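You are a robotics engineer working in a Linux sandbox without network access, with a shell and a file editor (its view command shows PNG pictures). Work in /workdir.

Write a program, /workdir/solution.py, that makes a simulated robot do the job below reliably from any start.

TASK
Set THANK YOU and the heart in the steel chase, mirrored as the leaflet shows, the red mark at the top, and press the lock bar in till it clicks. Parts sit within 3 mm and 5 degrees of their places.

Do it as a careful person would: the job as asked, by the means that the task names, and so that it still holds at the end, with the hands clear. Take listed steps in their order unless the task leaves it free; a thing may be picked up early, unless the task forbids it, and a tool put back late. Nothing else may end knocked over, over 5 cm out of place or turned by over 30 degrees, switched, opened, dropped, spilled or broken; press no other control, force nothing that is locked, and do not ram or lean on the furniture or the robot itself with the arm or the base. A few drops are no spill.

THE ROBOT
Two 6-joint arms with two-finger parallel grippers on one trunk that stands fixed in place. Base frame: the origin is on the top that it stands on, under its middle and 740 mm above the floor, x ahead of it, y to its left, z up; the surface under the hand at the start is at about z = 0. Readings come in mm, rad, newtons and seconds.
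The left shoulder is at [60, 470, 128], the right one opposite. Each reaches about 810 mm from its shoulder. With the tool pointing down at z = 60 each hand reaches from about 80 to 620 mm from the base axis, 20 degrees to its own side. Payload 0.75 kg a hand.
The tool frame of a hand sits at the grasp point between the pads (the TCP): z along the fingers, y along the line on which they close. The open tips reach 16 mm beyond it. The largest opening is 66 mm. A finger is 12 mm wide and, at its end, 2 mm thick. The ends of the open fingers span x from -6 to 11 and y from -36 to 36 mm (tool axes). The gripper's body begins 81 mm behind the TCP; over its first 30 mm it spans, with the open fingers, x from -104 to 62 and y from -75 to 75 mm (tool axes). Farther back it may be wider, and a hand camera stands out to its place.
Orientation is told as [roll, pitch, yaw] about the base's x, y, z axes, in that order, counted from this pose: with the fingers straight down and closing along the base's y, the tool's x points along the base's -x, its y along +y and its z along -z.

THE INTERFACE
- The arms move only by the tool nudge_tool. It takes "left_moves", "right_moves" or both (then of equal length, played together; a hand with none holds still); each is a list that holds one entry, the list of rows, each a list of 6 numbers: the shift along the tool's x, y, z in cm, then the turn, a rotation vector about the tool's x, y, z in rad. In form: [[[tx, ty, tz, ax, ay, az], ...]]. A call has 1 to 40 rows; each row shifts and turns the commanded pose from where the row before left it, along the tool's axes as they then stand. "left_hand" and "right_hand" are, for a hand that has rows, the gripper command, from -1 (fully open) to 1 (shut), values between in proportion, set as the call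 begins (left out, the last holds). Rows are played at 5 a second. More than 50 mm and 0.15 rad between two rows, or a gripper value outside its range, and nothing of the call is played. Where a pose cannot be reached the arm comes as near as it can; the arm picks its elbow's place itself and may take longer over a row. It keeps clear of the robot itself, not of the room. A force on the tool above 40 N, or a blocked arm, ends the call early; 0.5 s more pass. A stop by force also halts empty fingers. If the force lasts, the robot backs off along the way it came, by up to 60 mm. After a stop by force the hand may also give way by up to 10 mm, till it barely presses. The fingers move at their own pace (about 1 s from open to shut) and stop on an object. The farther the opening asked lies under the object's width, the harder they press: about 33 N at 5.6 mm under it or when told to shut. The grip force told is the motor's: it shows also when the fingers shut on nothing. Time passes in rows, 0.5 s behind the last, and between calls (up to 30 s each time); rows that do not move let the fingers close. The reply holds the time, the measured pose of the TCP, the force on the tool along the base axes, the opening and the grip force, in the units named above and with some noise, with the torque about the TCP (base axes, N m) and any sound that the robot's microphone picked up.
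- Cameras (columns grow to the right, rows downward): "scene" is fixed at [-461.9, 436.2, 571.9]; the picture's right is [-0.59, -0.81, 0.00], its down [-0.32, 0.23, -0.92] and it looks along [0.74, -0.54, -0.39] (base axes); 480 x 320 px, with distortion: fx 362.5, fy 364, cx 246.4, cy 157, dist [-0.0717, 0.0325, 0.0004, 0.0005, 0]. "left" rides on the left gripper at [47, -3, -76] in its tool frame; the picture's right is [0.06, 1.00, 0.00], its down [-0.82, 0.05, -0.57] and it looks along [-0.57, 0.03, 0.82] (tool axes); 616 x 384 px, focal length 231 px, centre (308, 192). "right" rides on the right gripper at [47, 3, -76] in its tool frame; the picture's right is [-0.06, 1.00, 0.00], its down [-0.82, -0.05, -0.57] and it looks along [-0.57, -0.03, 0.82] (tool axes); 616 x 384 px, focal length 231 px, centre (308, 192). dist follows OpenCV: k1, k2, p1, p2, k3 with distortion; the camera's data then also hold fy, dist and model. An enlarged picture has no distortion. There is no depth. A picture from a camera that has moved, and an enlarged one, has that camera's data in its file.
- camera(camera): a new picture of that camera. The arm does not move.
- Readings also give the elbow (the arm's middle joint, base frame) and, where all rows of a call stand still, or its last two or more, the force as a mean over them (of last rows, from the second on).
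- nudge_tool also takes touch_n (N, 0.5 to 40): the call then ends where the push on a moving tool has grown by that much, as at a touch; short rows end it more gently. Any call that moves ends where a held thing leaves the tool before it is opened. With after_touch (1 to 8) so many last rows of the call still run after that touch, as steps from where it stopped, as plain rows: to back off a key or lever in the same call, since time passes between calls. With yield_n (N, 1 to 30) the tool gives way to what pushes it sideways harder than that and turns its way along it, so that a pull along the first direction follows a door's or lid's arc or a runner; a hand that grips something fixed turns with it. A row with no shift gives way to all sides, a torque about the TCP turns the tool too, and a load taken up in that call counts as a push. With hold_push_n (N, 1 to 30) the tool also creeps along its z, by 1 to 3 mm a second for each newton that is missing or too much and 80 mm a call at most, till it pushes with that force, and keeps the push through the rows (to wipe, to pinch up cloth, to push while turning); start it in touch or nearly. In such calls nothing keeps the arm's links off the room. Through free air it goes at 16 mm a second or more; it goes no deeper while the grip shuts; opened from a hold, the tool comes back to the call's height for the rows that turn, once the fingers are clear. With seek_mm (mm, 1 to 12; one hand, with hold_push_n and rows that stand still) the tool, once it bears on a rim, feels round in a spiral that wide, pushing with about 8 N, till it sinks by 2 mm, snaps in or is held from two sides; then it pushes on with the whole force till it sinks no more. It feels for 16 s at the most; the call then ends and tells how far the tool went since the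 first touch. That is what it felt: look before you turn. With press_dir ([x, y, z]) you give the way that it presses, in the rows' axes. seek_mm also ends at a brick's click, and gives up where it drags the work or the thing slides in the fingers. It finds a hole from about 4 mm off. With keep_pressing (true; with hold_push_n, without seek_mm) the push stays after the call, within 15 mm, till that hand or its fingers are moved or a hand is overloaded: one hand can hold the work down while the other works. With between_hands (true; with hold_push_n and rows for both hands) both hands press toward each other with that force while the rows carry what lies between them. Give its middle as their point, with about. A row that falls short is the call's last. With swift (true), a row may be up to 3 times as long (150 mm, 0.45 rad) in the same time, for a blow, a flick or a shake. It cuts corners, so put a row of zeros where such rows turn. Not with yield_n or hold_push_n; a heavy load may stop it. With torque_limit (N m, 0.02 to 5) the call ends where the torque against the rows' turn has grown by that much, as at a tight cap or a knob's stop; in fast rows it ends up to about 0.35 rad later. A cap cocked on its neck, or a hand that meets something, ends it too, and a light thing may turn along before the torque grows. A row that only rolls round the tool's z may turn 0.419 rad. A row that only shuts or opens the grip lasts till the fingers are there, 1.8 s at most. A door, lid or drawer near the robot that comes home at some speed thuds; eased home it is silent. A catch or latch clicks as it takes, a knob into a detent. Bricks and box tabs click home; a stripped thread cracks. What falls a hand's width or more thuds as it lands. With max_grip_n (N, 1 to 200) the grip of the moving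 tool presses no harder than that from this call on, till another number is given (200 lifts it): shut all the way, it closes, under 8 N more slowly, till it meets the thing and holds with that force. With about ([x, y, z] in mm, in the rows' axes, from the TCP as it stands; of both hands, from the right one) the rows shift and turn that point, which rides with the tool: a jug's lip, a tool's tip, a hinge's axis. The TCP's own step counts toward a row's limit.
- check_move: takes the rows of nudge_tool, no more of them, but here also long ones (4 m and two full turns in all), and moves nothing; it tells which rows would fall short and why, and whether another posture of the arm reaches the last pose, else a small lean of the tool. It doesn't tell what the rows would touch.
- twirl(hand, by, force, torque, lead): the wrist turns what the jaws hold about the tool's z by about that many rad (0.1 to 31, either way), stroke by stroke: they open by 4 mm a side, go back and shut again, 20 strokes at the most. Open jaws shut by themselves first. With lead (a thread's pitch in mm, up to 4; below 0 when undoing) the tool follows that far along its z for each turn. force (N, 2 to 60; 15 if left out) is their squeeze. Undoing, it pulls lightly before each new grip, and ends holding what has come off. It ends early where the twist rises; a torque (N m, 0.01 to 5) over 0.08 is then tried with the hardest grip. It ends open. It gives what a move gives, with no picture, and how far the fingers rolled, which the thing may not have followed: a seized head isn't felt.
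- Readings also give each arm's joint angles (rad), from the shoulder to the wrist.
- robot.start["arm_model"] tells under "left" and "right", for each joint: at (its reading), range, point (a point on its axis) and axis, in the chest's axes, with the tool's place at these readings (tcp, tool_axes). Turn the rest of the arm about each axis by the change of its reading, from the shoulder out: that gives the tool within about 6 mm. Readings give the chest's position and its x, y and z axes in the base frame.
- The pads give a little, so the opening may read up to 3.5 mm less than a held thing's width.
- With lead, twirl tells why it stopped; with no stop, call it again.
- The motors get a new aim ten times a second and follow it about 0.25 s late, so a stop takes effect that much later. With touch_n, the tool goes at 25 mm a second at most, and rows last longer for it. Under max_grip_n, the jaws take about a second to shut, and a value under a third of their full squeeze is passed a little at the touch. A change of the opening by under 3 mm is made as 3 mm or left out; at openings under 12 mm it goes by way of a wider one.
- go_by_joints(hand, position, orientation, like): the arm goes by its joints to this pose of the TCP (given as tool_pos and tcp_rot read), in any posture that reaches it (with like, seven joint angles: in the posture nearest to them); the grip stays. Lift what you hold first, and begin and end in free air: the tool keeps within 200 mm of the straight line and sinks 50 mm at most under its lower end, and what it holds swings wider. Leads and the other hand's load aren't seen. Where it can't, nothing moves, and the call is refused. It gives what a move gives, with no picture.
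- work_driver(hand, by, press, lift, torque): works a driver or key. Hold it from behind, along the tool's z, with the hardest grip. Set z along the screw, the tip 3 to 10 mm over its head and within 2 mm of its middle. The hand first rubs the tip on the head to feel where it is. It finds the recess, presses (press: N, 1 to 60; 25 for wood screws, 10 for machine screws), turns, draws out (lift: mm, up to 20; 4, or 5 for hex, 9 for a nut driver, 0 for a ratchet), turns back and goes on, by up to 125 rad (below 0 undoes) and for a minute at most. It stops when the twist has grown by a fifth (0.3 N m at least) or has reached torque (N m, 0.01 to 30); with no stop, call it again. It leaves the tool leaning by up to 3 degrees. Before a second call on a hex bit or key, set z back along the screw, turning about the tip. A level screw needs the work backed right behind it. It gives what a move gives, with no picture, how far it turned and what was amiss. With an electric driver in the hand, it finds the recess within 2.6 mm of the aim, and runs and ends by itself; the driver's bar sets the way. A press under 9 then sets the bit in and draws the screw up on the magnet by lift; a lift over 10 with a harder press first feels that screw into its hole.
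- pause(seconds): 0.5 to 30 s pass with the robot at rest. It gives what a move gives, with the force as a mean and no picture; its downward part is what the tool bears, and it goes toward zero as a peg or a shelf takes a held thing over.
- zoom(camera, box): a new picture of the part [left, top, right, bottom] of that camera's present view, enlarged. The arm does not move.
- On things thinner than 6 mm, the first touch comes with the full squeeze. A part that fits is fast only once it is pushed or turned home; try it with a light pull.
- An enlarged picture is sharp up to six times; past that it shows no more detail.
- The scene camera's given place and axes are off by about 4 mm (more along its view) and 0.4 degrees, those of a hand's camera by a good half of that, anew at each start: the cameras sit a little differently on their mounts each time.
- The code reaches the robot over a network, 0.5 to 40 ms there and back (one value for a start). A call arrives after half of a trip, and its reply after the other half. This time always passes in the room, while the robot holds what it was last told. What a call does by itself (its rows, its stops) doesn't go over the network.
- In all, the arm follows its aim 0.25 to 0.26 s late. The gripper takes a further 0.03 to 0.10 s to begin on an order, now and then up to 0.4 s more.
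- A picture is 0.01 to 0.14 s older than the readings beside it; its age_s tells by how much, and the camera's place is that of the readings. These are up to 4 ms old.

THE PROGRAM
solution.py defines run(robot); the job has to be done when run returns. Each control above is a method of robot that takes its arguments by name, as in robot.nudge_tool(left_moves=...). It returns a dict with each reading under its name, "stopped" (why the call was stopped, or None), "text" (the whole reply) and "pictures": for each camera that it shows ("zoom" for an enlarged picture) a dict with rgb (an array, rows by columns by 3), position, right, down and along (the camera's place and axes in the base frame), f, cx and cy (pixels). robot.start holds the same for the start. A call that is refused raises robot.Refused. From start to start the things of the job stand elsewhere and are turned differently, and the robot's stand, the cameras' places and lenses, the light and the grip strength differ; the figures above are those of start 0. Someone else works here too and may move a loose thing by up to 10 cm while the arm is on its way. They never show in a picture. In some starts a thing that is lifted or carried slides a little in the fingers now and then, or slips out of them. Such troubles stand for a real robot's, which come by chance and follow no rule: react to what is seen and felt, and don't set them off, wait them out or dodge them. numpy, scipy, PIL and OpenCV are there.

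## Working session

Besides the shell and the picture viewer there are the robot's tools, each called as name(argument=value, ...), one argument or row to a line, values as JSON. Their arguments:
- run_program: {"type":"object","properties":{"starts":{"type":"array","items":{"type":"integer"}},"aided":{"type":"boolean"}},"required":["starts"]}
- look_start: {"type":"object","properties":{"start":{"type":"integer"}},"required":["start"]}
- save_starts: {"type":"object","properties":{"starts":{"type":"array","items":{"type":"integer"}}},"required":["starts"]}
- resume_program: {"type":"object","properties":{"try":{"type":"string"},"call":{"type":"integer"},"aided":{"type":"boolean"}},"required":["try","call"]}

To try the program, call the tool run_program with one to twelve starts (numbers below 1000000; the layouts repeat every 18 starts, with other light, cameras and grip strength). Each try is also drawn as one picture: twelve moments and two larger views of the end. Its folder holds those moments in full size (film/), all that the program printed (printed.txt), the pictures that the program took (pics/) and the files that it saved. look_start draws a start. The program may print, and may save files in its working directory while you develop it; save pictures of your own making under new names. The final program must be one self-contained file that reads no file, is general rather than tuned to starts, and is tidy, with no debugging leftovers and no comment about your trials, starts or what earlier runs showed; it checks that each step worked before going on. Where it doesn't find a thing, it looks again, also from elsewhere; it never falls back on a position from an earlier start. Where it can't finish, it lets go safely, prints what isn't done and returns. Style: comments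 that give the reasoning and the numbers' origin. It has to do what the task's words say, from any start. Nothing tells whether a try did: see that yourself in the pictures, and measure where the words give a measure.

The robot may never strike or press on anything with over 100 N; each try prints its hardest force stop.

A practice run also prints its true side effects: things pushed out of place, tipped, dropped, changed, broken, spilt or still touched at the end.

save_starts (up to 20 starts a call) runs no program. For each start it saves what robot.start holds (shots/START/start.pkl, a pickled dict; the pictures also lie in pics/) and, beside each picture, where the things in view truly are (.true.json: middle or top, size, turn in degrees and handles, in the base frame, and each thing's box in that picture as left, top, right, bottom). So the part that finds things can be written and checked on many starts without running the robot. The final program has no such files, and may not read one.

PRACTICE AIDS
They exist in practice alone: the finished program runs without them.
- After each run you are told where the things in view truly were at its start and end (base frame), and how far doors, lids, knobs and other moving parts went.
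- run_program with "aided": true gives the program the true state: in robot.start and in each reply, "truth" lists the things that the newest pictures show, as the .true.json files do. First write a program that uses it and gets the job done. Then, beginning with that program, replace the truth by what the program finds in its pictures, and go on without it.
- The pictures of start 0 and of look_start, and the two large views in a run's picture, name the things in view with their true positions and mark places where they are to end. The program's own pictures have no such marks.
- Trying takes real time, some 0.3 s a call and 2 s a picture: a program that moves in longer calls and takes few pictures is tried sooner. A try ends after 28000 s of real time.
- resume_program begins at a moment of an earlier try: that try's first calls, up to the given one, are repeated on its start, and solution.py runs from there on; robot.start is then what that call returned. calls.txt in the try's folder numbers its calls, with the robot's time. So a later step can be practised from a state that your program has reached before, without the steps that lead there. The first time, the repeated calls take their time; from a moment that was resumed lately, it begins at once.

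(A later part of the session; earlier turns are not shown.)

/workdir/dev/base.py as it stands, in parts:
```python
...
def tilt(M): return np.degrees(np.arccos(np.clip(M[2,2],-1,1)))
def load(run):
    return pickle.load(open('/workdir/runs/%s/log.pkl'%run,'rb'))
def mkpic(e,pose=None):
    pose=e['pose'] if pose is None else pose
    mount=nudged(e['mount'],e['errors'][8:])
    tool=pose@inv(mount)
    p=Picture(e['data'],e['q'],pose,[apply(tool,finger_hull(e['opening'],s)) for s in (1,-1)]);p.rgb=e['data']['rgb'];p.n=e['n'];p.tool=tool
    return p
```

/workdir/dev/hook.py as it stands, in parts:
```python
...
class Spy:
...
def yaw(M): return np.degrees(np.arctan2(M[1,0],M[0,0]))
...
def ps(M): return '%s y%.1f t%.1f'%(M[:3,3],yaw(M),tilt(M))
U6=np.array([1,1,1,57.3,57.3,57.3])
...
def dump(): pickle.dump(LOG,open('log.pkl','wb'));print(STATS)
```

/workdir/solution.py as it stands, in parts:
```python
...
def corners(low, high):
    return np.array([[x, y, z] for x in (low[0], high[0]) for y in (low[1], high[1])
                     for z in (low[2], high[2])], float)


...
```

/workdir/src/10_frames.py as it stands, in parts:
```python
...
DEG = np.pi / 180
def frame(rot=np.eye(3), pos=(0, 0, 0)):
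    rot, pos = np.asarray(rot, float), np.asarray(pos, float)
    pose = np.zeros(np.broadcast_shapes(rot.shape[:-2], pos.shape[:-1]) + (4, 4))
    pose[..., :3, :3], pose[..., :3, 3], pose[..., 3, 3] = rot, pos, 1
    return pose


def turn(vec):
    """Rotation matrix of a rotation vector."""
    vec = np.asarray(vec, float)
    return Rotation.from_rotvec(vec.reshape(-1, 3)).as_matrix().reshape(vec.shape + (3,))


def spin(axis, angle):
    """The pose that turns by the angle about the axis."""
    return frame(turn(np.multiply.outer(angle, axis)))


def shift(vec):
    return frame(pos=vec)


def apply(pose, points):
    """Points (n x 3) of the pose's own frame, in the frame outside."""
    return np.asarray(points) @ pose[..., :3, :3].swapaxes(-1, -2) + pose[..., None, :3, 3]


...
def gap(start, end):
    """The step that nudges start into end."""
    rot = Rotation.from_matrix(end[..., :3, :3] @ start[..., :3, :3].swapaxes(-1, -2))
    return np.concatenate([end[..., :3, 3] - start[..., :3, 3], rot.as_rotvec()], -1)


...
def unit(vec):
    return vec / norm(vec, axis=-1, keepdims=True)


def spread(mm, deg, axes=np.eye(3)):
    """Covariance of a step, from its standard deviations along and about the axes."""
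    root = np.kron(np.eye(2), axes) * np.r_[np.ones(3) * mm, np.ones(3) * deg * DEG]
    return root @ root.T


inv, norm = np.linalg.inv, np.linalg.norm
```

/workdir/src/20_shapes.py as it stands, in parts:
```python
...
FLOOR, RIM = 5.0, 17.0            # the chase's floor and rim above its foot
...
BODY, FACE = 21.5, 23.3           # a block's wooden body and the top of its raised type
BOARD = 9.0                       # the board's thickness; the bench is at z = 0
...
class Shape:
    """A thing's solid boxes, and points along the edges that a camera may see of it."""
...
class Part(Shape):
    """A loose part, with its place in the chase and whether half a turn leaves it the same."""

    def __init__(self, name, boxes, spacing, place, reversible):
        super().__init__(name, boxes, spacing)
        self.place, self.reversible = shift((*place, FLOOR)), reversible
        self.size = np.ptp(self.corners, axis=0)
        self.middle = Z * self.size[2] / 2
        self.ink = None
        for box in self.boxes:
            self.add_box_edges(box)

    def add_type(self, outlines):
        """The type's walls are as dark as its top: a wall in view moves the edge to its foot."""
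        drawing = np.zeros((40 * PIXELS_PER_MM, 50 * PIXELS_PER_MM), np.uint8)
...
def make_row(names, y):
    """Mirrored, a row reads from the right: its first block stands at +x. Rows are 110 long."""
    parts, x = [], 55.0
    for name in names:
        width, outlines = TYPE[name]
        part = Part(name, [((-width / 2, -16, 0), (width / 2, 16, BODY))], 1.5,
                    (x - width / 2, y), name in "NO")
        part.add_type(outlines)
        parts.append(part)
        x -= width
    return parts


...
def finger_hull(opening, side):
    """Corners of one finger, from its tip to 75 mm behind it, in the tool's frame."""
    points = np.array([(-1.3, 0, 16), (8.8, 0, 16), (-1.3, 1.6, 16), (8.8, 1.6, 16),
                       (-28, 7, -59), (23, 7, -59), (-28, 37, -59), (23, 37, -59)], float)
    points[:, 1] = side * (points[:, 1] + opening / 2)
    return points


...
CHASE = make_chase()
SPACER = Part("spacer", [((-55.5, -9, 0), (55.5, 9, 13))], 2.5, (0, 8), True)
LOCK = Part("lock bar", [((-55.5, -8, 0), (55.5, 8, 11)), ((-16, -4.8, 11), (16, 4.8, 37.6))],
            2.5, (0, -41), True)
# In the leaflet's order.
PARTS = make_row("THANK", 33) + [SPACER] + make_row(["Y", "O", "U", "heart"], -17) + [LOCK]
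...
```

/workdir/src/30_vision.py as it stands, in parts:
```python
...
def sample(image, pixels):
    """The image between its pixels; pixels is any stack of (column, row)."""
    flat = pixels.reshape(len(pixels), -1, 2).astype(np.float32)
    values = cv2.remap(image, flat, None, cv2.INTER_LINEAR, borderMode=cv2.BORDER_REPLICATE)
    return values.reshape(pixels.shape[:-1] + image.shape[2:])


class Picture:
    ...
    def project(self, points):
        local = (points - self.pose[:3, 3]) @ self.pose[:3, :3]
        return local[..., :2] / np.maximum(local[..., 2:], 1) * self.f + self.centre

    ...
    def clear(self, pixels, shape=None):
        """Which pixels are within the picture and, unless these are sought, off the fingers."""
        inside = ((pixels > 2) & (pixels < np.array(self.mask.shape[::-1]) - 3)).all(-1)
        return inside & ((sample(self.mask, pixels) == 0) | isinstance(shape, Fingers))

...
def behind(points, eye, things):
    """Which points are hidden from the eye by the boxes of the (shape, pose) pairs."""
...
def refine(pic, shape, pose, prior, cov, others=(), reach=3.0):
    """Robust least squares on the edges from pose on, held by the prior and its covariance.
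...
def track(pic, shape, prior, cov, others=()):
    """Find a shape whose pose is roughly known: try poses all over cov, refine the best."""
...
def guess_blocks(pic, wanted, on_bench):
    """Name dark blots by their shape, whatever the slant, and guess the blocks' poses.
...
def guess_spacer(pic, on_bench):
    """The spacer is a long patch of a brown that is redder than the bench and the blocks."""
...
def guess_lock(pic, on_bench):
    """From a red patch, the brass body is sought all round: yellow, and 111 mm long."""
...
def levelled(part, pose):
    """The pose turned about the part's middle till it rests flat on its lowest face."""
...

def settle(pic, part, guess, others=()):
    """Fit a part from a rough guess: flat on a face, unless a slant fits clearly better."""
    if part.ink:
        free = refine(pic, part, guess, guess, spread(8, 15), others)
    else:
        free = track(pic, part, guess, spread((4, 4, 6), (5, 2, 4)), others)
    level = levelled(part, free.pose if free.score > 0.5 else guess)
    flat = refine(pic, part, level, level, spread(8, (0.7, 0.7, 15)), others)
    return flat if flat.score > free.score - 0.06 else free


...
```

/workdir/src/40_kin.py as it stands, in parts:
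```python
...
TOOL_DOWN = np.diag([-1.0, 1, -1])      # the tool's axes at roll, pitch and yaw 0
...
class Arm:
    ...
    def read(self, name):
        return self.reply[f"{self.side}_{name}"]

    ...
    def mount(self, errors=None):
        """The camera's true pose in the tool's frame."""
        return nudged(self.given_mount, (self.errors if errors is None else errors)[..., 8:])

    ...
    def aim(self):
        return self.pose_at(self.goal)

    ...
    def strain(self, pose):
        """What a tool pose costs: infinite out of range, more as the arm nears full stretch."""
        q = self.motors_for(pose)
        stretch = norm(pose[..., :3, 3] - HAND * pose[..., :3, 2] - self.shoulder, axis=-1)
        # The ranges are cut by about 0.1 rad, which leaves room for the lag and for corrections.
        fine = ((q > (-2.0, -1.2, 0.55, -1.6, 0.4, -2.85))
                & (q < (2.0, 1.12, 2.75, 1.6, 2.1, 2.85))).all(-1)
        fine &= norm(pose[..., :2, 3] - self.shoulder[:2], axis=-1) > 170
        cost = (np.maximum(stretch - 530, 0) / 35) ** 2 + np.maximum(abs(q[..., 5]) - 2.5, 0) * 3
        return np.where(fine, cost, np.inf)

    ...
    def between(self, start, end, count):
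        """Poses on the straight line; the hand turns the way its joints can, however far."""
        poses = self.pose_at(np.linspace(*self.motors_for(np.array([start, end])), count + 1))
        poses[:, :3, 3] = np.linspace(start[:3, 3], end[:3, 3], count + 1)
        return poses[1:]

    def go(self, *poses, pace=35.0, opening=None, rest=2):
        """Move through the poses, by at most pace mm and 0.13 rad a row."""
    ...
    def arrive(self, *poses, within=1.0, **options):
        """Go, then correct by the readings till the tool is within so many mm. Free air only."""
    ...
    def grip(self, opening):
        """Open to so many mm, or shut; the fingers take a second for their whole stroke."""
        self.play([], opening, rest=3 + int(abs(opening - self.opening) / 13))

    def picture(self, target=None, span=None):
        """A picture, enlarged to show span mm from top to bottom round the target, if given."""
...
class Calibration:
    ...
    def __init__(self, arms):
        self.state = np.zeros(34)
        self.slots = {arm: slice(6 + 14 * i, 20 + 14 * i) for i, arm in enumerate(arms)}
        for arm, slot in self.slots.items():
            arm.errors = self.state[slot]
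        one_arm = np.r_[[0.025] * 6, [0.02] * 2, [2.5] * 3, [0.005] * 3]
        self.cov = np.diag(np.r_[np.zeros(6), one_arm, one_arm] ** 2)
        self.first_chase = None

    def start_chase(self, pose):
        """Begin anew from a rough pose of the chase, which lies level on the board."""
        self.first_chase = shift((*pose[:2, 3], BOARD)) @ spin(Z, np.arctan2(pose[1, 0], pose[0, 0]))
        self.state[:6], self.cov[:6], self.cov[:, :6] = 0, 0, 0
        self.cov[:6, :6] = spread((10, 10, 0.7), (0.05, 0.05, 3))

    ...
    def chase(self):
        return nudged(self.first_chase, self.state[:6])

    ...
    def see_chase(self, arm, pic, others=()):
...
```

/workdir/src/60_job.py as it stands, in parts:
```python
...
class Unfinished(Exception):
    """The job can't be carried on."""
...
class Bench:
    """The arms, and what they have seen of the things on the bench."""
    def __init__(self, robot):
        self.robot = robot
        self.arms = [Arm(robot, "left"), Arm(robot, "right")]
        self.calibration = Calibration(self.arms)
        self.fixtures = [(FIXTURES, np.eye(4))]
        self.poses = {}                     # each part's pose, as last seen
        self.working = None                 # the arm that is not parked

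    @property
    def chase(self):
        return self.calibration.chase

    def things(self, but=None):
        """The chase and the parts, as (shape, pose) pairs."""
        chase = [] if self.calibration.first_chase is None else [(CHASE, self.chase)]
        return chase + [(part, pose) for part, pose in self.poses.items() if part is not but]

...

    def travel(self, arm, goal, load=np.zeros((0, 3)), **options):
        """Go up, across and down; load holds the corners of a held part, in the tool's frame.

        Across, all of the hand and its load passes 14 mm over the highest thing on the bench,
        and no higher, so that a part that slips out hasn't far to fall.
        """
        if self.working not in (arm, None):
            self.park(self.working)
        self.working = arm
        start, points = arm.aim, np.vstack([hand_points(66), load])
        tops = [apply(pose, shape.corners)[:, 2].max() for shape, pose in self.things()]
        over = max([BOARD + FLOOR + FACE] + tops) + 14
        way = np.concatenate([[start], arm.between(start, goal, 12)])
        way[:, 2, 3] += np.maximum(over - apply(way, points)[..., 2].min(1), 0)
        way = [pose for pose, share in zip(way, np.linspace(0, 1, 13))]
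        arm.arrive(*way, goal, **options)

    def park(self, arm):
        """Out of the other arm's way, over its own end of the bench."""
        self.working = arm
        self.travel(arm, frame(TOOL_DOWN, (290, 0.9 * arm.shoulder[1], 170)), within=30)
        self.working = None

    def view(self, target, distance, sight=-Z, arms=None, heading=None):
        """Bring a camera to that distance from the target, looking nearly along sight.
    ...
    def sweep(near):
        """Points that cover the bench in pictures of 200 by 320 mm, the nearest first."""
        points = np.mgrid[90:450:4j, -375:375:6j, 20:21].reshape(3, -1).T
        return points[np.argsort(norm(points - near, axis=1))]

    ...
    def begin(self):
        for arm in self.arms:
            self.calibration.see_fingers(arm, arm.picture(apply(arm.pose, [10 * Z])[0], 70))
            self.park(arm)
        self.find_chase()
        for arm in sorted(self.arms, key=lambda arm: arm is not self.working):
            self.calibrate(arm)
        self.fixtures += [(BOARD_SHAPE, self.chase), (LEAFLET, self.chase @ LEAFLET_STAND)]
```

```bash
cd /workdir; python3 - <<'EOF'
import re
s=open('src/20_shapes.py').read()
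s=s.replace('''    """A loose part, with its place in the chase and whether half a turn leaves it the same."""

    def __init__(self, name, boxes, spacing, place, reversible):
        super().__init__(name, boxes, spacing)
        self.place, self.reversible = shift((*place, FLOOR)), reversible
''','''    """A loose part with its place in the chase (two, if half a turn leaves it the same).

    hold is the height above its foot at which the fingertips take it to set it there.
    """

    def __init__(self, name, boxes, spacing, place, reversible, hold):
        super().__init__(name, boxes, spacing)
        self.places = shift((*place, FLOOR)) @ spin(Z, np.pi * np.arange(1 + reversible))
        self.hold = hold
''')
s=s.replace('''        part = Part(name, [((-width / 2, -16, 0), (width / 2, 16, BODY))], 1.5,
                    (x - width / 2, y), name in "NO")''','''        # The fingertips stay clear of the rim and of the spacer, 12 and 13 mm over the floor.
        part = Part(name, [((-width / 2, -16, 0), (width / 2, 16, BODY))], 1.5,
                    (x - width / 2, y), name in "NO", 14.5)''')
s=s.replace('2.5, (0, 8), True)','2.5, (0, 8), True, 7.0)').replace('2.5, (0, -41), True)','2.5, (0, -41), True, 25.5)')
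open('src/20_shapes.py','w').write(s)

s=open('src/30_vision.py').read()
a=s.index('def settle(')
s=s[:a]+'''def looks_right(pic, part, pose, others=()):
    """How like the part the surfaces at this pose look, up to 1; edges alone can deceive."""
    eye = pic.pose[:3, 3]
    if part.ink:
        points = apply(pose, np.insert(part.ink[2], 2, (BODY + FACE) / 2, axis=1))
        if unit(eye - pose[:3, 3]) @ pose[:3, 2] < 0.2:
            return 0.0
    else:
        points = apply(pose, np.mgrid[-50:50:21j, 0:1, 6:7].reshape(3, -1).T)
    pixels = pic.project(points)
    shown = pic.clear(pixels) & ~behind(points, eye, others)
    if shown.mean() < 0.5:
        return 0.0
    if part.ink:
        seen, share = sample(pic.light, pixels)[shown], part.ink[3][shown]
        return -unit(seen - seen.mean() + 1e-6) @ unit(share - share.mean())
    # The spacer's hue is about 60 degrees, that of brass about 80.
    _, a, b = np.median(sample(pic.lab, pixels)[shown], axis=0)
    return float(30 < np.arctan2(b, a) / DEG < 70 if part is SPACER else b > 2 * abs(a))


def settle(pic, part, guess, others=()):
    """Fit a part from a rough guess: flat on a face, unless a slant fits clearly better."""
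    if part.ink:
        free = refine(pic, part, guess, guess, spread(8, 15), others)
    else:
        free = track(pic, part, guess, spread((4, 4, 6), (5, 2, 4)), others)
    level = levelled(part, free.pose if free.score > 0.5 else guess)
    flat = refine(pic, part, level, level, spread(8, (0.7, 0.7, 15)), others)
    return flat if flat.score > free.score - 0.06 else free


def merit_of(pic, part, fit, others=()):
    """A fit's score, cut where the look is wrong: the right type gives over 0.9, others less."""
    likeness = looks_right(pic, part, fit.pose, others)
    return fit.score * np.clip((likeness - 0.7) / 0.25, 0, 1.2) * min(fit.seen / 200, 1)


def detect(pic, wanted, on_bench, things=()):
    """Everything that may be one of the wanted parts, as (merit, part, fit), the best first."""
    guesses = list(guess_blocks(pic, wanted, on_bench))
    if SPACER in wanted:
        guesses += guess_spacer(pic, on_bench)
    if LOCK in wanted:
        guesses += guess_lock(pic, on_bench)
    found, tried = [], []
    for _, part, guess in sorted(guesses, key=lambda guess: -guess[0]):
        steps = [gap(guess, pose) for other, pose in tried if other is part]
        if len(steps) > 5 or any(norm(s[:3]) < 5 and norm(s[3:]) < 0.2 for s in steps):
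            continue
        tried.append((part, guess))
        others = [(other, pose) for other, pose in things if other is not part]
        fits = [settle(pic, part, guess, others)]
        if part.name == "H":                # its bar sits 0.55 mm high, which tells its top
            fits.append(settle(pic, part, fits[0].pose @ spin(Z, np.pi), others))
        found += [(merit_of(pic, part, fit, others), part, fit) for fit in fits]
    return sorted(found, key=lambda entry: -entry[0])
'''
open('src/30_vision.py','w').write(s)

s=open('src/40_kin.py').read()
s=s.replace("one_arm = np.r_[[0.025] * 6, [0.02] * 2, [2.5] * 3, [0.005] * 3]","one_arm = np.r_[[0.025] * 3, [0.035] * 3, [0.02] * 2, [3.0] * 3, [0.005] * 3]")
open('src/40_kin.py','w').write(s)
EOF
cat > src/50_plan.py <<'EOF'


# ----------------------------------------------------------------------------
# Room for the hand, and ways to hold things.
# ----------------------------------------------------------------------------

TIP = np.array([3.8, 0, 16])            # midway between the fingertips, in the tool's frame

# The outline of the gripper's body as the robot's description gives it, and of the camera.
BODY_POINTS = np.vstack([np.mgrid[-104:62:2j, -75:75:9j, -81:-140:2j].reshape(3, -1).T,
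                         np.mgrid[-80:38:6j, -75:75:3j, -81:-80].reshape(3, -1).T,
                         [(x, y, z) for x, z in ((64, -64), (77, -83)) for y in (-21, 0, 21)]])

# The bench, the mast between the arms (with the berth that the robot keeps from it) and
# the arms' feet.
FIXTURES = Shape("fixtures", [((-200, -900, -99), (900, 900, 0)), ((-45, -45, 0), (45, 45, 125)),
                              ((-120, -40, 0), (25, 40, 400)), ((-40, 385, 0), (145, 570, 200)),
                              ((-40, -570, 0), (145, -385, 200))], 1)
# The board and the slanted leaflet behind it, in the frame in which the chase was first seen.
BOARD_SHAPE = Shape("board", [((-380, -105, -BOARD), (380, 255, 0))], 1)
LEAFLET = Shape("leaflet", [((-260, 0, 0), (260, 200, 340))], 1)
LEAFLET_STAND = shift((0, 250, -BOARD)) @ spin(X, -34 * DEG)
# Where on the board, in that frame, a part may be put down to be taken anew.
STAGES = (shift(np.mgrid[-200:200:7j, -45:135:4j, 0:1].reshape(3, -1).T)[:, None]
          @ spin(Z, np.arange(12) * np.pi / 6)).reshape(-1, 4, 4)


def hand_points(opening):
    """Points all over the fingers and the gripper's body, in the tool's frame."""
    hulls = np.array([finger_hull(opening, side) for side in (1, -1)])
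    shares = np.array([0, 0.07, 0.14, 0.22, 0.32, 0.5, 0.75, 1])[:, None, None, None]
    return np.vstack([(hulls[:, :4] + shares * (hulls[:, 4:] - hulls[:, :4])).reshape(-1, 3),
                      BODY_POINTS])


def room(points, things, margins=0):
    """The least distance from the points (... x n x 3) to the things; negative inside one."""
    least = np.full(points.shape[:-2], np.inf)
    for shape, pose in things:
        local = (points - pose[:3, 3]) @ pose[:3, :3]
        for low, high in shape.boxes:
            out = np.maximum(low - local, local - high)
            distance = norm(np.maximum(out, 0), axis=-1) + np.minimum(out.max(-1), 0)
            least = np.minimum(least, (distance - margins).min(-1))
    return least


def lean_of(pose):
    """The angle between the fingers and straight down."""
    return np.arccos(np.clip(-pose[..., 2, 2], -1, 1))


def attitudes():
    """Tool rotations to choose views from: every heading, leaning up to 36 degrees any way."""
    leans = [np.zeros(3)] + [lean * DEG * np.array([np.cos(a), np.sin(a), 0])
                             for lean in (12, 24, 36) for a in np.arange(12) * np.pi / 6]
    headings = turn(np.outer(np.arange(24) * np.pi / 12, Z))
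    return (turn(leans)[:, None] @ headings @ TOOL_DOWN).reshape(-1, 3, 3)


ATTITUDES = attitudes()
# The fingers hide what lies over 25 degrees off the tool's axis; this is the clear strip's middle.
SIGHT = np.array([-np.sin(12 * DEG), 0, np.cos(12 * DEG)])


def grasp_width(part, grasp):
    """A grasp is the tool's pose in the part's frame. The lock bar is held by its handle."""
    return np.ptp(part.boxes[-1], axis=0)[abs(grasp[:3, 1]).argmax()]


def grasps_of(part):
    """Grasps across the part's length or width, from above or slanted about that line."""
    grasps = []
    for closing in (X, -X, Y, -Y):
        for angle in np.arange(-60, 61, 7.5) * DEG:
            along = turn(closing * angle) @ -Z
            rot = np.c_[np.cross(closing, along), closing, along]
            if abs(angle) < 25 * DEG:       # the 10 mm wide tips dip on one side as they slant
                tip = (part.hold + 5 * abs(np.sin(angle))) * Z
            else:
                tip = part.boxes[-1].mean(0) - 2 * along
            grasps.append(frame(rot, tip - rot @ TIP))
    return [grasp for grasp in grasps if grasp_width(part, grasp) < 50]


def suits_chase(part, grasp):
    """Rows leave no room for fingers at the sides, nor the rim for fingers that hold too low."""
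    tip = apply(grasp, [TIP])[0]
    return abs(grasp[1, 1]) > 0.98 and lean_of(grasp) < 28 * DEG and tip[2] > part.hold - 2.5


def effort(arm, tools, opening, things):
    """What it costs the arm to come down to each tool pose; infinite where it can't."""
    cost = np.maximum(arm.strain(tools), arm.strain(shift(40 * Z) @ tools))
    cost += (lean_of(tools) / (30 * DEG)) ** 2
    points, fine = hand_points(opening), np.isfinite(cost)
    # The farther a point lies from the fingertips, the less sure is its place.
    free = room(apply(tools[fine], points), things, 0.06 * (TIP[2] - points[:, 2]))
    cost[fine] += np.where(free > 0, np.maximum(4 - free, 0) ** 2 / 4, np.inf)
    return cost


def tipped(part, stages, grasp, angle):
    """The part over the stages, tipped about the line of the fingers, on its lowest edge."""
    tip = spin(grasp[:3, 1], angle)
    return stages @ shift(-apply(tip, part.corners)[:, 2].min() * Z) @ tip


Plan = namedtuple("Plan", "cost arm grasp goal final")
NO_PLAN = Plan(np.inf, None, None, None, False)


def plan_direct(part, holds, chase, things):
    """The best of the holds, each (cost, arm, grasp), to set the part in the chase with."""
    plans = [NO_PLAN]
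    for cost, arm, grasp in holds:
        if suits_chase(part, grasp):
            costs = cost + effort(arm, chase @ part.places @ grasp, 50, things)
            plans.append(Plan(costs.min(), arm, grasp, part.places[costs.argmin()], True))
    return min(plans, key=lambda plan: plan.cost)


def plan_staged(part, holds, arms, stages, chase, things, around):
    """The best way to stand the part up on a free stage from which an arm can set it."""
    half = part.size * (0.5, 0.5, 0) + (14, 14, 0)
    outline = np.mgrid[-1:1:9j, -1:1:5j, 1:2].reshape(3, -1).T * half + 8 * Z
    stages = stages[room(apply(stages, outline), things) > 6]
    onward = np.full(len(stages), np.inf)
    for arm in arms:
        for grasp in grasps_of(part):
            cost = plan_direct(part, [(0, arm, grasp)], chase, around).cost
            if cost < 4:
                onward = np.minimum(onward, cost + effort(arm, stages @ grasp, 50, []))
    best = NO_PLAN
    for cost, arm, grasp in sorted(holds, key=lambda hold: hold[0])[:24]:
        # Let go tipped by up to 16 degrees, a part drops onto its foot; it takes 35 to topple.
        for angle in np.array([0, 8, -8, 16, -16]) * DEG:
            goals = tipped(part, stages, grasp, angle)
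            costs = cost + onward + (angle / (10 * DEG)) ** 2
            hopeful = costs + (lean_of(goals @ grasp) / (30 * DEG)) ** 2 < best.cost
            if hopeful.any():
                goals, costs = goals[hopeful], costs[hopeful]
                costs += effort(arm, goals @ grasp, grasp_width(part, grasp) + 12, things)
                if costs.min() < best.cost:
                    best = Plan(costs.min(), arm, grasp, goals[costs.argmin()], False)
    return best
EOF
python3 - <<'EOF'
s=open('/workdir/src/60_job.py').read()
a=s.index('    def travel(');b=s.index('    def park(')
s=s[:a]+'''    def travel(self, arm, goal, load=np.zeros((0, 3)), **options):
        """Go up, across and down; load holds the corners of a held part, in the tool's frame.

        Across, all of the hand and its load passes 14 mm over the highest thing on the bench,
        and no higher, so that a part that slips out hasn't far to fall. The hand turns only
        180 mm or more from the mast, as its body sweeps round by 130 mm.
        """
        if self.working not in (arm, None):
            self.park(self.working)
        self.working = arm
        start, points = arm.aim, np.vstack([hand_points(66), load])
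        tops = [apply(pose, shape.corners)[:, 2].max() for shape, pose in self.things(self.held)]
        over = max([BOARD + FLOOR + FACE] + tops) + 14
        way = np.concatenate([[start, start], arm.between(start, goal, 10), [goal]])
        way[1:-1, :2, 3] *= np.maximum(180 / norm(way[1:-1, :2, 3], axis=1, keepdims=True), 1)
        way[:, 2, 3] += np.maximum(over - apply(way, points)[..., 2].min(1), 0)
        arm.arrive(*way, goal, **options)

'''+s[b:]
s=s.replace('''        self.working = None                 # the arm that is not parked
''','''        self.working = None                 # the arm that is not parked
        self.held = None                    # the part in its hand
        self.suspects = []                  # (score, place) of what had a part's edges only
        self.stages = None
''')
s=s.replace('''        self.fixtures += [(BOARD_SHAPE, self.chase), (LEAFLET, self.chase @ LEAFLET_STAND)]
''','''        self.fixtures += [(BOARD_SHAPE, self.chase), (LEAFLET, self.chase @ LEAFLET_STAND)]
        self.stages = self.chase @ STAGES

    def misfit(self, part):
        """The step from the part's place to where it is, in the chase's axes."""
        steps = gap(part.places, inv(self.chase) @ self.poses[part])
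        return steps[norm(steps[:, 3:], axis=1).argmin()]

    def is_set(self, part):
        """Whether the part stands on the chase's floor so near its place that the next pushes it home."""
        if part not in self.poses or part is self.held:
            return False
        step = self.misfit(part)
        return (abs(step) < (5, 5, 2.5, 6 * DEG, 6 * DEG, 8 * DEG)).all()

    def notice(self, pic):
        """Enter the loose parts that the picture shows, and return them."""
        loose = [part for part in PARTS if not self.is_set(part) and part is not self.held]
        fixed = [(shape, pose) for shape, pose in self.things() if shape not in loose]
        seen = []
        for merit, part, fit in detect(pic, loose, on_bench, fixed):
            middle = apply(fit.pose, [part.middle])
            taken = room(middle, fixed[1:] + [(other, self.poses[other]) for other in seen]) < 4
            if merit > 0.65 and part not in seen and not taken:
                self.poses[part] = fit.pose
                seen.append(part)
            elif fit.score > 0.5 and not taken:
                self.suspects.append((fit.score, middle[0]))
        return seen

    def searches(self, near):
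        """Views to search by, as (target, distance, sight): from above first, then slanted.

        A block that lies on its side shows its type only to a slanted view from that side.
        """
        slants = [unit(np.array([np.cos(a), np.sin(a), -1])) for a in np.arange(6) * np.pi / 3]
        yield near, 320, -Z
        for target in self.sweep(near):
            yield target, 320, -Z
        visited = []
        for _, place in sorted(self.suspects, key=lambda suspect: -suspect[0])[:40]:
            if room(place[None], self.things()) > 12 and all(norm(place - v) > 40 for v in visited):
                visited.append(place)
                yield from ((place, 230, sight) for sight in slants[::2] + slants[1::2])
        for sight in slants[::2] + slants[1::2]:
            for target in self.sweep(near):
                yield target, 300, sight

    def locate(self, parts, near):
        for target, distance, sight in self.searches(near):
            if all(part in self.poses for part in parts):
                return
            arm = self.view(target, distance, sight)
            if arm:
                self.notice(arm.picture(target, 0.75 * distance))
        missing = ", ".join(part.name for part in parts if part not in self.poses)
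        if missing:
            raise Unfinished(f"not found: {missing}")

    def look_closely(self, part, arm, tool):
        """See the part from just behind a tool pose, so that the same errors hold for both."""
        last = self.poses.pop(part)
        target, span = apply(last, [part.middle])[0], 70 + part.size[0]
        if self.view(target, 100 + 0.6 * span, tool[:3, :3] @ SIGHT, [arm], tool[:3, 0]):
            pic = arm.picture(target, span)
            if part in self.notice(pic):
                return True
            fit = track(pic, part, last, spread(4, 4), self.things())
            if merit_of(pic, part, fit, self.things()) > 0.5:
                self.poses[part] = fit.pose
                return True
        self.locate([part], target)
        return False

    # ---- handling parts ----

    def plan(self, part, holds):
        """Straight into the chase if that is easy enough, else by way of a stage."""
        things = self.fixtures + self.things(part)
        around = [(shape, pose) for shape, pose in things
                  if shape is not CHASE and not self.is_set(shape)]
        plan = plan_direct(part, holds, self.chase, around)
        if plan.cost > 5:
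            staged = plan_staged(part, holds, self.arms, self.stages, self.chase, things, around)
            plan = plan if plan.cost < staged.cost + 3 else staged
        if plan.cost == np.inf:
            raise Unfinished(f"no way to handle the {part.name}")
        return plan

    def plan_pick(self, part):
        things, holds = self.fixtures + self.things(part), []
        for arm in self.arms:
            for grasp in grasps_of(part):
                tool = self.poses[part] @ grasp
                cost = effort(arm, tool[None], grasp_width(part, grasp) + 14, things)[0]
                if cost < np.inf:
                    holds.append((cost + 0.3 * (arm is not self.working), arm, grasp))
        return self.plan(part, holds)

    def pick(self, part):
        """Take the part; returns the grasp, or None if that has to be tried again."""
        plan = self.plan_pick(part)
        arm, aimed = plan.arm, self.poses[part] @ plan.grasp
        if not self.look_closely(part, arm, aimed):
            return None
        plan = self.plan_pick(part)
        tool, width = self.poses[part] @ plan.grasp, grasp_width(part, plan.grasp)
        if plan.arm is not arm or norm(gap(aimed, tool)[:3]) > 40:
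            return None
        self.travel(arm, shift(22 * Z) @ tool, opening=width + 14, within=1.5)
        arm.arrive(tool, pace=12, within=1.0)
        arm.grip(0)
        if abs(arm.opening - width) > 5:
            arm.grip(width + 14)
            return None
        self.held = part
        return inv(self.poses[part]) @ arm.pose

    def see_held(self, arm, pic, grasp):
        """The grasp as it really is: the part shifts as the fingers shut, and may slide later."""
        part, tool = self.held, pic.pose @ inv(arm.mount())
        fit = track(pic, part, tool @ inv(grasp), spread((2, 1, 2), (1.5, 4, 2), tool[:3, :3]))
        if fit.score < 0.5:
            return grasp
        self.poses[part] = fit.pose
        return inv(fit.pose) @ tool

    def carry(self, arm, goal, grasp, **options):
        self.travel(arm, goal @ grasp, apply(inv(grasp), self.held.corners), **options)

    def release(self, arm, grasp, play):
        part = self.held
        self.poses[part] = arm.pose @ inv(grasp)
        arm.grip(grasp_width(part, grasp) + play)
        self.held = None
        arm.go(shift(30 * Z) @ arm.aim, pace=15)

    def stage(self, arm, goal, grasp):
        self.carry(arm, shift(15 * Z) @ goal, grasp, within=2)
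        seen = self.see_held(arm, arm.picture(), grasp)
        tool = goal @ grasp
        lowest = apply(tool @ inv(seen), self.held.corners)[:, 2].min()
        arm.arrive(shift((BOARD + 1.5 - lowest) * Z) @ tool, pace=10, within=1.5)
        part = self.held
        self.release(arm, seen, 12)
        self.poses[part] = levelled(part, self.poses[part])

    def way_in(self, part):
        """Offsets from the part's place (x, y, z in mm and a tilt about y) that lead it home.

        The arm is too soft to hit gaps of 1 mm, so the part comes down 4 mm short and is pushed
        against its neighbours, 2.5 mm beyond where it meets them. The first offset is free.
        """
        short = 4 - np.min([np.zeros(6)] + [self.misfit(other) for other in PARTS
                                            if self.is_set(other)], axis=0)
        x, y, push = -short[0], -short[1], 3.7
        if part is SPACER:      # one end first; the fingers need 12 mm between it and the row
            return [(-3.5, y - 9, 12, 5), (3, y - 9, 12, 5), (3, y - 9, 2, 0), (2, y - 9, -0.5, 0)]
        if part is LOCK:        # over the rim against the row, then one end first
            return [(-3.5, y, 18.5, 4), (-3.5, push, 18.5, 4), (-3.5, push, 12, 4),
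                    (3, push, 12, 4), (3, push, 4, 0), (2, 2.5, -0.5, 0)]
        if part.name in ("K", "heart"):     # the last of a row meets its neighbour over the rim
            return [(x, y, 16, 0), (push, y, 16, 0), (push, y, 2.5, 0), (push, push, 2.5, 0),
                    (2.5, 2.5, -0.5, 0)]
        return [(x, y, 3, 0), (push, push, 3, 0), (2.5, 2.5, -0.5, 0)]

    def set_in(self, arm, place, grasp):
        part = self.held
        offsets = np.array(self.way_in(part), float)
        way = shift(offsets[:, :3] + place[:3, 3]) @ spin(Y, offsets[:, 3] * DEG) @ frame(place[:3, :3])
        above = shift((36 - offsets[0, 2]) * Z) @ way[0]
        self.carry(arm, self.chase @ above, grasp, within=2)
        pic = arm.picture()
        grasp = self.see_held(arm, pic, grasp)
        self.calibration.see_chase(arm, pic, self.things(CHASE))
        tools = self.chase @ way @ grasp
        arm.arrive(shift((27 - offsets[0, 2]) * Z) @ tools[0], within=1.2)
        arm.arrive(tools[0], pace=10, within=1.0)
        for tool in tools[1:]:
            arm.go(tool, pace=3)
        self.release(arm, grasp, 7)

    def check(self):
        """See the chase from above, and where the parts in it are now."""
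        target = apply(self.chase, [RIM * Z])[0]
        before = self.chase
        inside = [part for part, pose in self.poses.items() if norm(pose[:3, 3] - target) < 90]
        arm = self.view(target, 230)
        pic = arm.picture(target, 180)
        self.calibration.see_chase(arm, pic, self.things(CHASE))
        for part in inside:
            self.poses[part] = self.chase @ inv(before) @ self.poses[part]
        for part in inside:
            others = self.things(part)
            fit = track(pic, part, self.poses[part], spread(1.5, 2), others)
            self.poses[part] = fit.pose
''')
s=s.replace('''        return chase + [(part, pose) for part, pose in self.poses.items() if part is not but]''','''        return [thing for thing in chase + list(self.poses.items()) if thing[0] is not but]''')
open('/workdir/src/60_job.py','w').write(s)
EOF
cat > dev/t_plan.py <<'EOF'
exec(open('/workdir/dev/base.py').read())
class R: pass
def fake(run):
    L=[e for e in load(run) if e['kind']=='pic'];truth=L[-1]['truth']
    r=R();r.start=pickle.load(open('/workdir/shots/%s/start.pkl'%run.split('start')[1],'rb'))
    b=Bench(r);ch=[e for e in load(run) if e['kind']=='fit' and e['name']=='chase'][-1]['pose']
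    b.calibration.start_chase(ch);b.fixtures += [(BOARD_SHAPE, b.chase), (LEAFLET, b.chase @ LEAFLET_STAND)];b.stages=b.chase@STAGES
    for e in L[-15:]: b.notice(mkpic(e))
    return b
for run in sys.argv[1:]:
    b=fake(run);print(run,[p.name for p in PARTS if p not in b.poses],[(round(float(s),2),p.round()) for s,p in sorted(b.suspects,key=lambda s:-s[0]) if room(p[None],b.things())>12][:6])
    for p in PARTS:
        if p not in b.poses: continue
        t0=time.time()
        try: pl=b.plan_pick(p)
        except Unfinished as e: print(e,b.poses[p][:3,3]);continue
        goal=(b.chase@pl.goal if pl.final else pl.goal)
        print('%-8s'%p.name,b.poses[p][:3,3].round(),'t%d'%tilt(b.poses[p]),'%.1fs cost %.1f'%(time.time()-t0,pl.cost),pl.arm.side,'final' if pl.final else 'stage %s t%d'%(goal[:3,3].round(),tilt(goal)),'w',grasp_width(p,pl.grasp),'lean %d -> %d'%(lean_of(b.poses[p]@pl.grasp)/DEG,lean_of(goal@pl.grasp)/DEG))
EOF
python3 dev/t_plan.py 008_start2 008_start3 008_start9 008_start12 008_start15
```

```text
008_start2 ['K'] [(0.9, array([ 148., -239.,    9.])), (0.7, array([ 191., -259.,   18.])), (0.56, array([ 98., 365.,  29.])), (0.52, array([ 155., -248.,   21.]))]
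T        [293. 367.  10.] t0 0.1s cost 0.5 left final w 32.0 lean 7 -> 7
H        [ 450. -169.    8.] t0 0.1s cost 0.8 right final w 32.0 lean 15 -> 15
A        [ 217. -296.    7.] t0 0.1s cost 1.2 right final w 32.0 lean 14 -> 15
N        [319. 263.  10.] t0 0.1s cost 0.3 left final w 32.0 lean 0 -> 0
spacer   [425. 272.   5.] t0 0.1s cost 0.7 left final w 18.0 lean 0 -> 0
Y        [188. 277.   9.] t0 0.1s cost 0.3 left final w 32.0 lean 0 -> 0
O        [261. 304.   9.] t10 0.1s cost 0.4 left final w 32.0 lean 10 -> 0
U        [149.  54.  -2.] t0 0.1s cost 0.3 left final w 32.0 lean 0 -> 0
heart    [ 88. -64.  -0.] t0 0.2s cost 2.4 right stage [240. -86.   9.] t0 w 42.0 lean 22 -> 22
lock bar [ 301. -177.   19.] t96 0.1s cost 5.7 right stage [303. 180.  10.] t8 w 32.0 lean 36 -> 51
008_start3 ['T'] [(0.93, array([156., 217.,   8.])), (0.85, array([156., 217.,   7.])), (0.75, array([156., 217.,   5.])), (0.52, array([170., 221.,  17.]))]
H        [494.  -9.   9.] t0 0.1s cost 4.1 right final w 32.0 lean 22 -> 22
A        [ 176. -332.    6.] t0 0.1s cost 0.9 right final w 32.0 lean 14 -> 15
N        [456.  49.   9.] t0 0.1s cost 1.1 left final w 32.0 lean 15 -> 15
K        [136. 138.  -3.] t0 0.1s cost 0.5 left final w 32.0 lean 7 -> 7
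spacer   [415. 214.   9.] t3 0.1s cost 0.4 left final w 18.0 lean 8 -> 7
Y        [285. 230.   7.] t0 0.1s cost 0.9 left final w 32.0 lean 7 -> 7
O        [192.  88.   7.] t0 0.1s cost 0.4 left final w 32.0 lean 7 -> 7
U        [106.  22.   3.] t17 0.2s cost 1.4 left stage [243. 198.   9.] t0 w 20.5 lean 19 -> 22
heart    [ 114. -227.   -2.] t0 0.1s cost 0.6 right final w 32.0 lean 7 -> 7
no way to handle the lock bar [ 476.98 -179.13   17.92]
008_start9 ['T', 'A'] [(0.71, array([162., 210.,   9.])), (0.7, array([163., 211.,  21.])), (0.59, array([194., 314.,  22.])), (0.54, array([163., 222.,  29.])), (0.53, array([190., 314.,  22.])), (0.53, array([176., -68.,  21.]))]
H        [455. -27.   8.] t0 0.1s cost 2.2 right final w 32.0 lean 15 -> 15
N        [ 496. -153.    7.] t0 0.1s cost 0.5 right final w 32.0 lean 7 -> 7
K        [ 204. -379.    7.] t0 0.1s cost 0.9 right stage [ 425. -121.    9.] t0 w 21.0 lean 14 -> 15
spacer   [401.  94.   7.] t0 0.1s cost 1.0 left final w 18.0 lean 14 -> 15
Y        [286. 271.   8.] t0 0.1s cost 1.8 left final w 32.0 lean 22 -> 22
O        [194. 102.   9.] t0 0.1s cost 1.3 left final w 32.0 lean 15 -> 15
U        [ 126. -291.   -4.] t0 0.1s cost 0.3 right final w 32.0 lean 0 -> 0
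heart    [ 182. -147.    7.] t18 0.1s cost 0.6 right final w 32.0 lean 13 -> 7
lock bar [ 425. -226.   19.] t94 0.2s cost 5.5 right stage [ 244. -185.   10.] t8 w 32.0 lean 42 -> 44
008_start12 [] [(0.59, array([105., 366.,  30.]))]
T        [280. 185.   9.] t0 0.1s cost 1.4 left final w 32.0 lean 14 -> 15
H        [436. 149.   7.] t0 0.1s cost 0.9 left final w 32.0 lean 15 -> 15
A        [175. 105.   2.] t23 0.1s cost 1.4 right final w 32.0 lean 15 -> 7
N        [424. -44.   7.] t0 0.1s cost 1.5 right final w 32.0 lean 14 -> 15
K        [ 211. -189.    7.] t0 0.1s cost 1.3 right final w 32.0 lean 14 -> 15
spacer   [490.  75.   6.] t0 0.0s cost 1.5 left final w 18.0 lean 22 -> 22
Y        [146. 220.  -3.] t0 0.1s cost 0.8 left final w 32.0 lean 14 -> 15
O        [183. 297.   6.] t22 0.1s cost 1.1 left final w 32.0 lean 15 -> 15
U        [ 324. -344.    7.] t0 0.1s cost 0.4 right final w 32.0 lean 7 -> 7
heart    [184. -21.   6.] t14 0.1s cost 0.9 left final w 32.0 lean 13 -> 15
lock bar [ 447. -171.   17.] t93 0.2s cost 5.1 right stage [ 254. -135.   10.] t8 w 32.0 lean 41 -> 44
008_start15 [] [(0.6, array([189., -56.,  17.])), (0.59, array([338., 322.,  21.])), (0.57, array([333., 321.,  20.])), (0.53, array([  10., -322.,   11.])), (0.53, array([165., -55.,  20.]))]
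T        [121. -75.  -2.] t0 0.1s cost 0.8 right final w 32.0 lean 7 -> 7
H        [463. -32.   7.] t0 0.1s cost 3.9 left final w 32.0 lean 22 -> 22
A        [ 260. -350.   10.] t0 0.1s cost 0.3 right final w 32.0 lean 0 -> 0
N        [454. 101.   7.] t0 0.1s cost 0.8 left final w 32.0 lean 15 -> 15
K        [  18. -226.   -5.] t0 0.1s cost 0.4 right final w 32.0 lean 7 -> 7
spacer   [368.  81.   7.] t0 0.1s cost 0.9 left final w 18.0 lean 14 -> 15
Y        [243. 241.   8.] t0 0.1s cost 1.9 left final w 32.0 lean 22 -> 22
O        [269. 137.   7.] t4 0.1s cost 1.0 left final w 32.0 lean 11 -> 15
U        [ 285. -228.    6.] t7 0.1s cost 0.4 right final w 32.0 lean 0 -> 7
heart    [ 224. -158.   10.] t0 0.1s cost 0.3 right final w 32.0 lean 0 -> 0
no way to handle the lock bar [ 417.83 -177.9    18.7 ]
```

```bash
cd /workdir; python3 - <<'EOF'
s=open('src/50_plan.py').read()
s=s.replace("np.arange(-60, 61, 7.5) * DEG","np.arange(-105, 106, 7.5) * DEG")
a=s.index('def tipped(')
s=s[:a]+'''Plan = namedtuple("Plan", "cost arm grasp goal final")
NO_PLAN = Plan(np.inf, None, None, None, False)


def plan_direct(part, holds, chase, things):
    """The best of the holds, each (cost, arm, grasp), to set the part in the chase with."""
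    plans = [NO_PLAN]
    for cost, arm, grasp in holds:
        if suits_chase(part, grasp):
            costs = cost + effort(arm, chase @ part.places @ grasp, 50, things)
            plans.append(Plan(costs.min(), arm, grasp, part.places[costs.argmin()], True))
    return min(plans, key=lambda plan: plan.cost)


def plan_staged(part, holds, rest, next_holds, stages, things):
    """The best way to put the part on a free stage, turned by rest, for one of the next holds."""
    def on_stages(rot):
        return stages @ shift(-apply(rot, part.corners)[:, 2].min() * Z) @ rot

    # Round the part there must be room for the fingers, also on the next visit.
    low, high = part.corners.min(0) - 16, part.corners.max(0) + 16
    outline = apply(on_stages(rest), low + (high - low) * np.mgrid[0:1:9j, 0:1:5j, 0:1:5j].reshape(3, -1).T)
    outline[..., 2] = BOARD + 8
    stages = stages[room(outline, things) > 4]
    onward = np.full(len(stages), np.inf)
    for cost, arm, grasp in next_holds:
        onward = np.minimum(onward, cost + effort(arm, on_stages(rest) @ grasp, 50, []))
    best = NO_PLAN
    for cost, arm, grasp in sorted(holds, key=lambda hold: hold[0]):
        # Let go tipped by up to 16 degrees, a part drops into its rest; it takes 35 to topple.
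        for angle in np.array([0, 8, -8, 16, -16]) * DEG:
            goals = on_stages(rest @ spin(grasp[:3, 1], angle))
            costs = cost + onward + (angle / (10 * DEG)) ** 2
            lean = lean_of(goals @ grasp)
            hopeful = (costs + (lean / (30 * DEG)) ** 2 < best.cost) & (lean < 60 * DEG)
            if hopeful.any():
                goals, costs = goals[hopeful], costs[hopeful]
                costs += effort(arm, goals @ grasp, grasp_width(part, grasp) + 12, things)
                if costs.min() < best.cost:
                    best = Plan(costs.min(), arm, grasp, goals[costs.argmin()], False)
    return best
'''
open('src/50_plan.py','w').write(s)
s=open('src/40_kin.py').read()
s=s.replace("self.shoulder[:2], axis=-1) > 170","self.shoulder[:2], axis=-1) > 150")
open('src/40_kin.py','w').write(s)

s=open('src/60_job.py').read()
a=s.index('    def plan(self');b=s.index('    def pick(')
s=s[:a]+'''    def plan(self, part, holds):
        """Straight into the chase if that is easy, else upright onto a stage.

        A part on its side that no hand can stand up from where it lies is first laid elsewhere.
        """
        things = self.fixtures + self.things(part)
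        around = [(shape, pose) for shape, pose in things
                  if shape is not CHASE and not self.is_set(shape)]
        plan = plan_direct(part, holds, self.chase, around)
        every = [(0, arm, grasp) for arm in self.arms for grasp in grasps_of(part)]
        if plan.cost > 5:
            finals = [plan_direct(part, [hold], self.chase, around)[:3] for hold in every]
            staged = plan_staged(part, holds, np.eye(4), [hold for hold in finals if hold[0] < 5],
                                 self.stages, things)
            plan = plan if plan.cost < staged.cost + 3 else staged
        rest = frame(levelled(part, self.poses[part])[:3, :3])
        if plan.cost > 12 and rest[2, 2] < 0.5:
            slanted = [hold for hold in every
                       if max(lean_of(hold[2]), lean_of(rest @ hold[2])) < 50 * DEG]
            laid = plan_staged(part, holds, rest, slanted, self.stages, things)
            plan = plan if plan.cost < laid.cost + 6 else laid
        if plan.cost == np.inf:
            raise Unfinished(f"no way to handle the {part.name}")
        return plan

    def plan_pick(self, part):
        pose, holds = self.poses[part], []
        # Heights are 3 mm unsure from afar; what counts is the hand's height over the part's foot.
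        sunk = min(room(apply(pose, part.corners), self.fixtures), 0)
        things = [(shape, shift(sunk * Z) @ at) for shape, at in self.fixtures] + self.things(part)
        for arm in self.arms:
            for grasp in grasps_of(part):
                cost = effort(arm, (pose @ grasp)[None], grasp_width(part, grasp) + 14, things)[0]
                if cost < np.inf:
                    holds.append((cost + 0.3 * (arm is not self.working), arm, grasp))
        return self.plan(part, holds)

'''+s[b:]
s+='''
    def fingertips(self, point, opening):
        """The arm and tool pose that put upright fingertips, side by side along the rows, there."""
        rots = self.chase[:3, :3] @ turn(np.outer((90 * DEG, -90 * DEG), Z)) @ TOOL_DOWN
        tools = frame(rots, apply(self.chase, [point]) - rots @ TIP)
        around = [(shape, pose) for shape, pose in self.fixtures + list(self.poses.items())
                  if not self.is_set(shape)]
        return min(((effort(arm, tool[None], opening, around[:1])[0], arm, tool)
                    for arm in self.arms for tool in tools), key=lambda way: way[0])[1:]

    def push_spacer(self):
        """Two fingertips 40 mm apart keep it square as they push it and the row above it home."""
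        travel = 4 - self.misfit(SPACER)[1]
        arm, tool = self.fingertips(SPACER.places[0, :3, 3] + (0, -9 - 6.5, 6), 40)
        along = self.chase[:3, 1]
        start = shift(-travel * along) @ tool
        self.travel(arm, shift(22 * Z) @ start, opening=40, within=1.5)
        arm.arrive(start, pace=10, within=1.2)
        arm.go(shift(5 * along) @ tool, pace=4)
        arm.go(shift(-5 * along) @ tool, shift(30 * Z - 5 * along) @ tool, pace=15)
        self.poses[SPACER] = shift((travel - 3) * along) @ self.poses[SPACER]

    def advance(self, part):
        """One trip of the part: into the chase, or to a stage on the way there."""
        grasp = self.pick(part)
        if grasp is None:
            return
        arm = self.working
        arm.go(shift(20 * Z) @ arm.aim, pace=10)
        plan = self.plan(part, [(0, arm, grasp)])
        if not plan.final:
            self.stage(arm, plan.goal, grasp)
            return
        self.set_in(arm, plan.goal, grasp)
        self.check()
        if part is SPACER:
            self.push_spacer()
            self.check()
'''
open('src/60_job.py','w').write(s)
EOF
python3 dev/t_plan.py 008_start2 008_start3 008_start9 008_start12 008_start15 | grep -E "lock|stage|no way"
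cat >> dev/hook.py <<'EOF'
def trace(cls,name,show):
    f=getattr(cls,name)
    def g(s,*a,**k):
        r=f(s,*a,**k)
        try: show(s,r,*a,**k)
        except Exception: traceback.print_exc()
        return r
    setattr(cls,name,g)
TN={p:('letter %s block'%p.name.lower() if len(p.name)==1 else {'heart':'heart block','spacer':'spacer bar'}.get(p.name,p.name)) for p in PARTS}
def tr(b,p):
    t=b.robot.truth.get(TN[p]);return '' if not t else 'TRUE %s y%d t%d'%(t['centre'],t['yaw'],t['tilt'])
def N(): return '#%d'%STATS['calls']
def gs(g): return 'tip %s lean %.1f cl %s'%(apply(g,[TIP])[0],lean_of(g)/DEG,g[:3,1].round(2).tolist())
def mid(p,M): return '%s y%.1f t%.1f'%(apply(M,[p.middle])[0],yaw(M),tilt(M))
trace(Bench,'notice',lambda s,r,pic:print(N(),'notice',[p.name for p in r]))
trace(Bench,'look_closely',lambda s,r,p,*a:print(N(),'close',p.name,r,mid(p,s.poses[p]),tr(s,p)))
trace(Bench,'plan',lambda s,r,p,h:print(N(),'plan',p.name,'%.1f'%r.cost,r.arm.side,'final' if r.final else 'stage '+ps(r.goal),gs(r.grasp)))
trace(Bench,'pick',lambda s,r,p:print(N(),'pick',p.name,None if r is None else gs(r),s.working.opening))
trace(Bench,'see_held',lambda s,r,a,pic,g:print(N(),'held','%.2f/%d'%(LAST['fit'].score,LAST['fit'].seen),gs(r),'moved',gap(inv(g),inv(r))*U6))
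def show_check(s,r):
    print(N(),'check',' | '.join('%s %s'%(p.name,s.misfit(p)*U6) for p in PARTS if p in s.poses and norm(s.misfit(p)[:3])<30))
trace(Bench,'check',show_check)
VERB=[False]
def show_play(s,r,*a,**k):
    if VERB[0]: print('   ',N(),s.side[0],'aim',s.aim[:3,3],'miss',gap(s.aim,s.pose)*U6,'F',np.array(s.read('wrist_force')),'w',s.opening)
trace(Arm,'play',show_play)
def verbose(cls,name):
    f=getattr(cls,name)
    def g(*a,**k):
        VERB[0]=True
        try: return f(*a,**k)
        finally: VERB[0]=False
    setattr(cls,name,g)
EOF
cat > dev/exp3.py <<'EOF'
for n in ('set_in','push_spacer','stage'): verbose(Bench,n)
def run(robot):
    robot=Spy(robot)
    try:
        b=Bench(robot);b.begin()
        b.locate(PARTS,b.chase[:3,3])
        for part in PARTS:
            for k in range(4):
                if b.is_set(part): break
                b.advance(part)
            else: raise Unfinished(part.name)
        b.park(b.working)
    except Exception: traceback.print_exc()
    dump()
EOF
cat src/*.py dev/hook.py dev/exp3.py > solution.py
```

```text
heart    [ 88. -64.  -0.] t0 0.3s cost 2.4 right stage [240. -86.   9.] t0 w 42.0 lean 22 -> 22
lock bar [ 301. -177.   19.] t96 0.3s cost 5.7 right stage [303. 180.  10.] t8 w 32.0 lean 36 -> 51
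U        [106.  22.   3.] t17 0.3s cost 1.4 left stage [243. 198.   9.] t0 w 20.5 lean 19 -> 22
lock bar [ 477. -179.   18.] t94 0.4s cost 3.2 right stage [ 239. -135.   18.] t94 w 32.0 lean 10 -> 10
K        [ 204. -379.    7.] t0 0.3s cost 0.9 right stage [ 425. -121.    9.] t0 w 21.0 lean 14 -> 15
lock bar [ 425. -226.   19.] t94 0.4s cost 5.5 right stage [ 244. -185.   10.] t8 w 32.0 lean 42 -> 44
lock bar [ 447. -171.   17.] t93 0.3s cost 5.1 right stage [ 254. -135.   10.] t8 w 32.0 lean 41 -> 44
lock bar [ 418. -178.   19.] t93 0.4s cost 3.0 right stage [ 415. -118.   18.] t94 w 32.0 lean 3 -> 3
```

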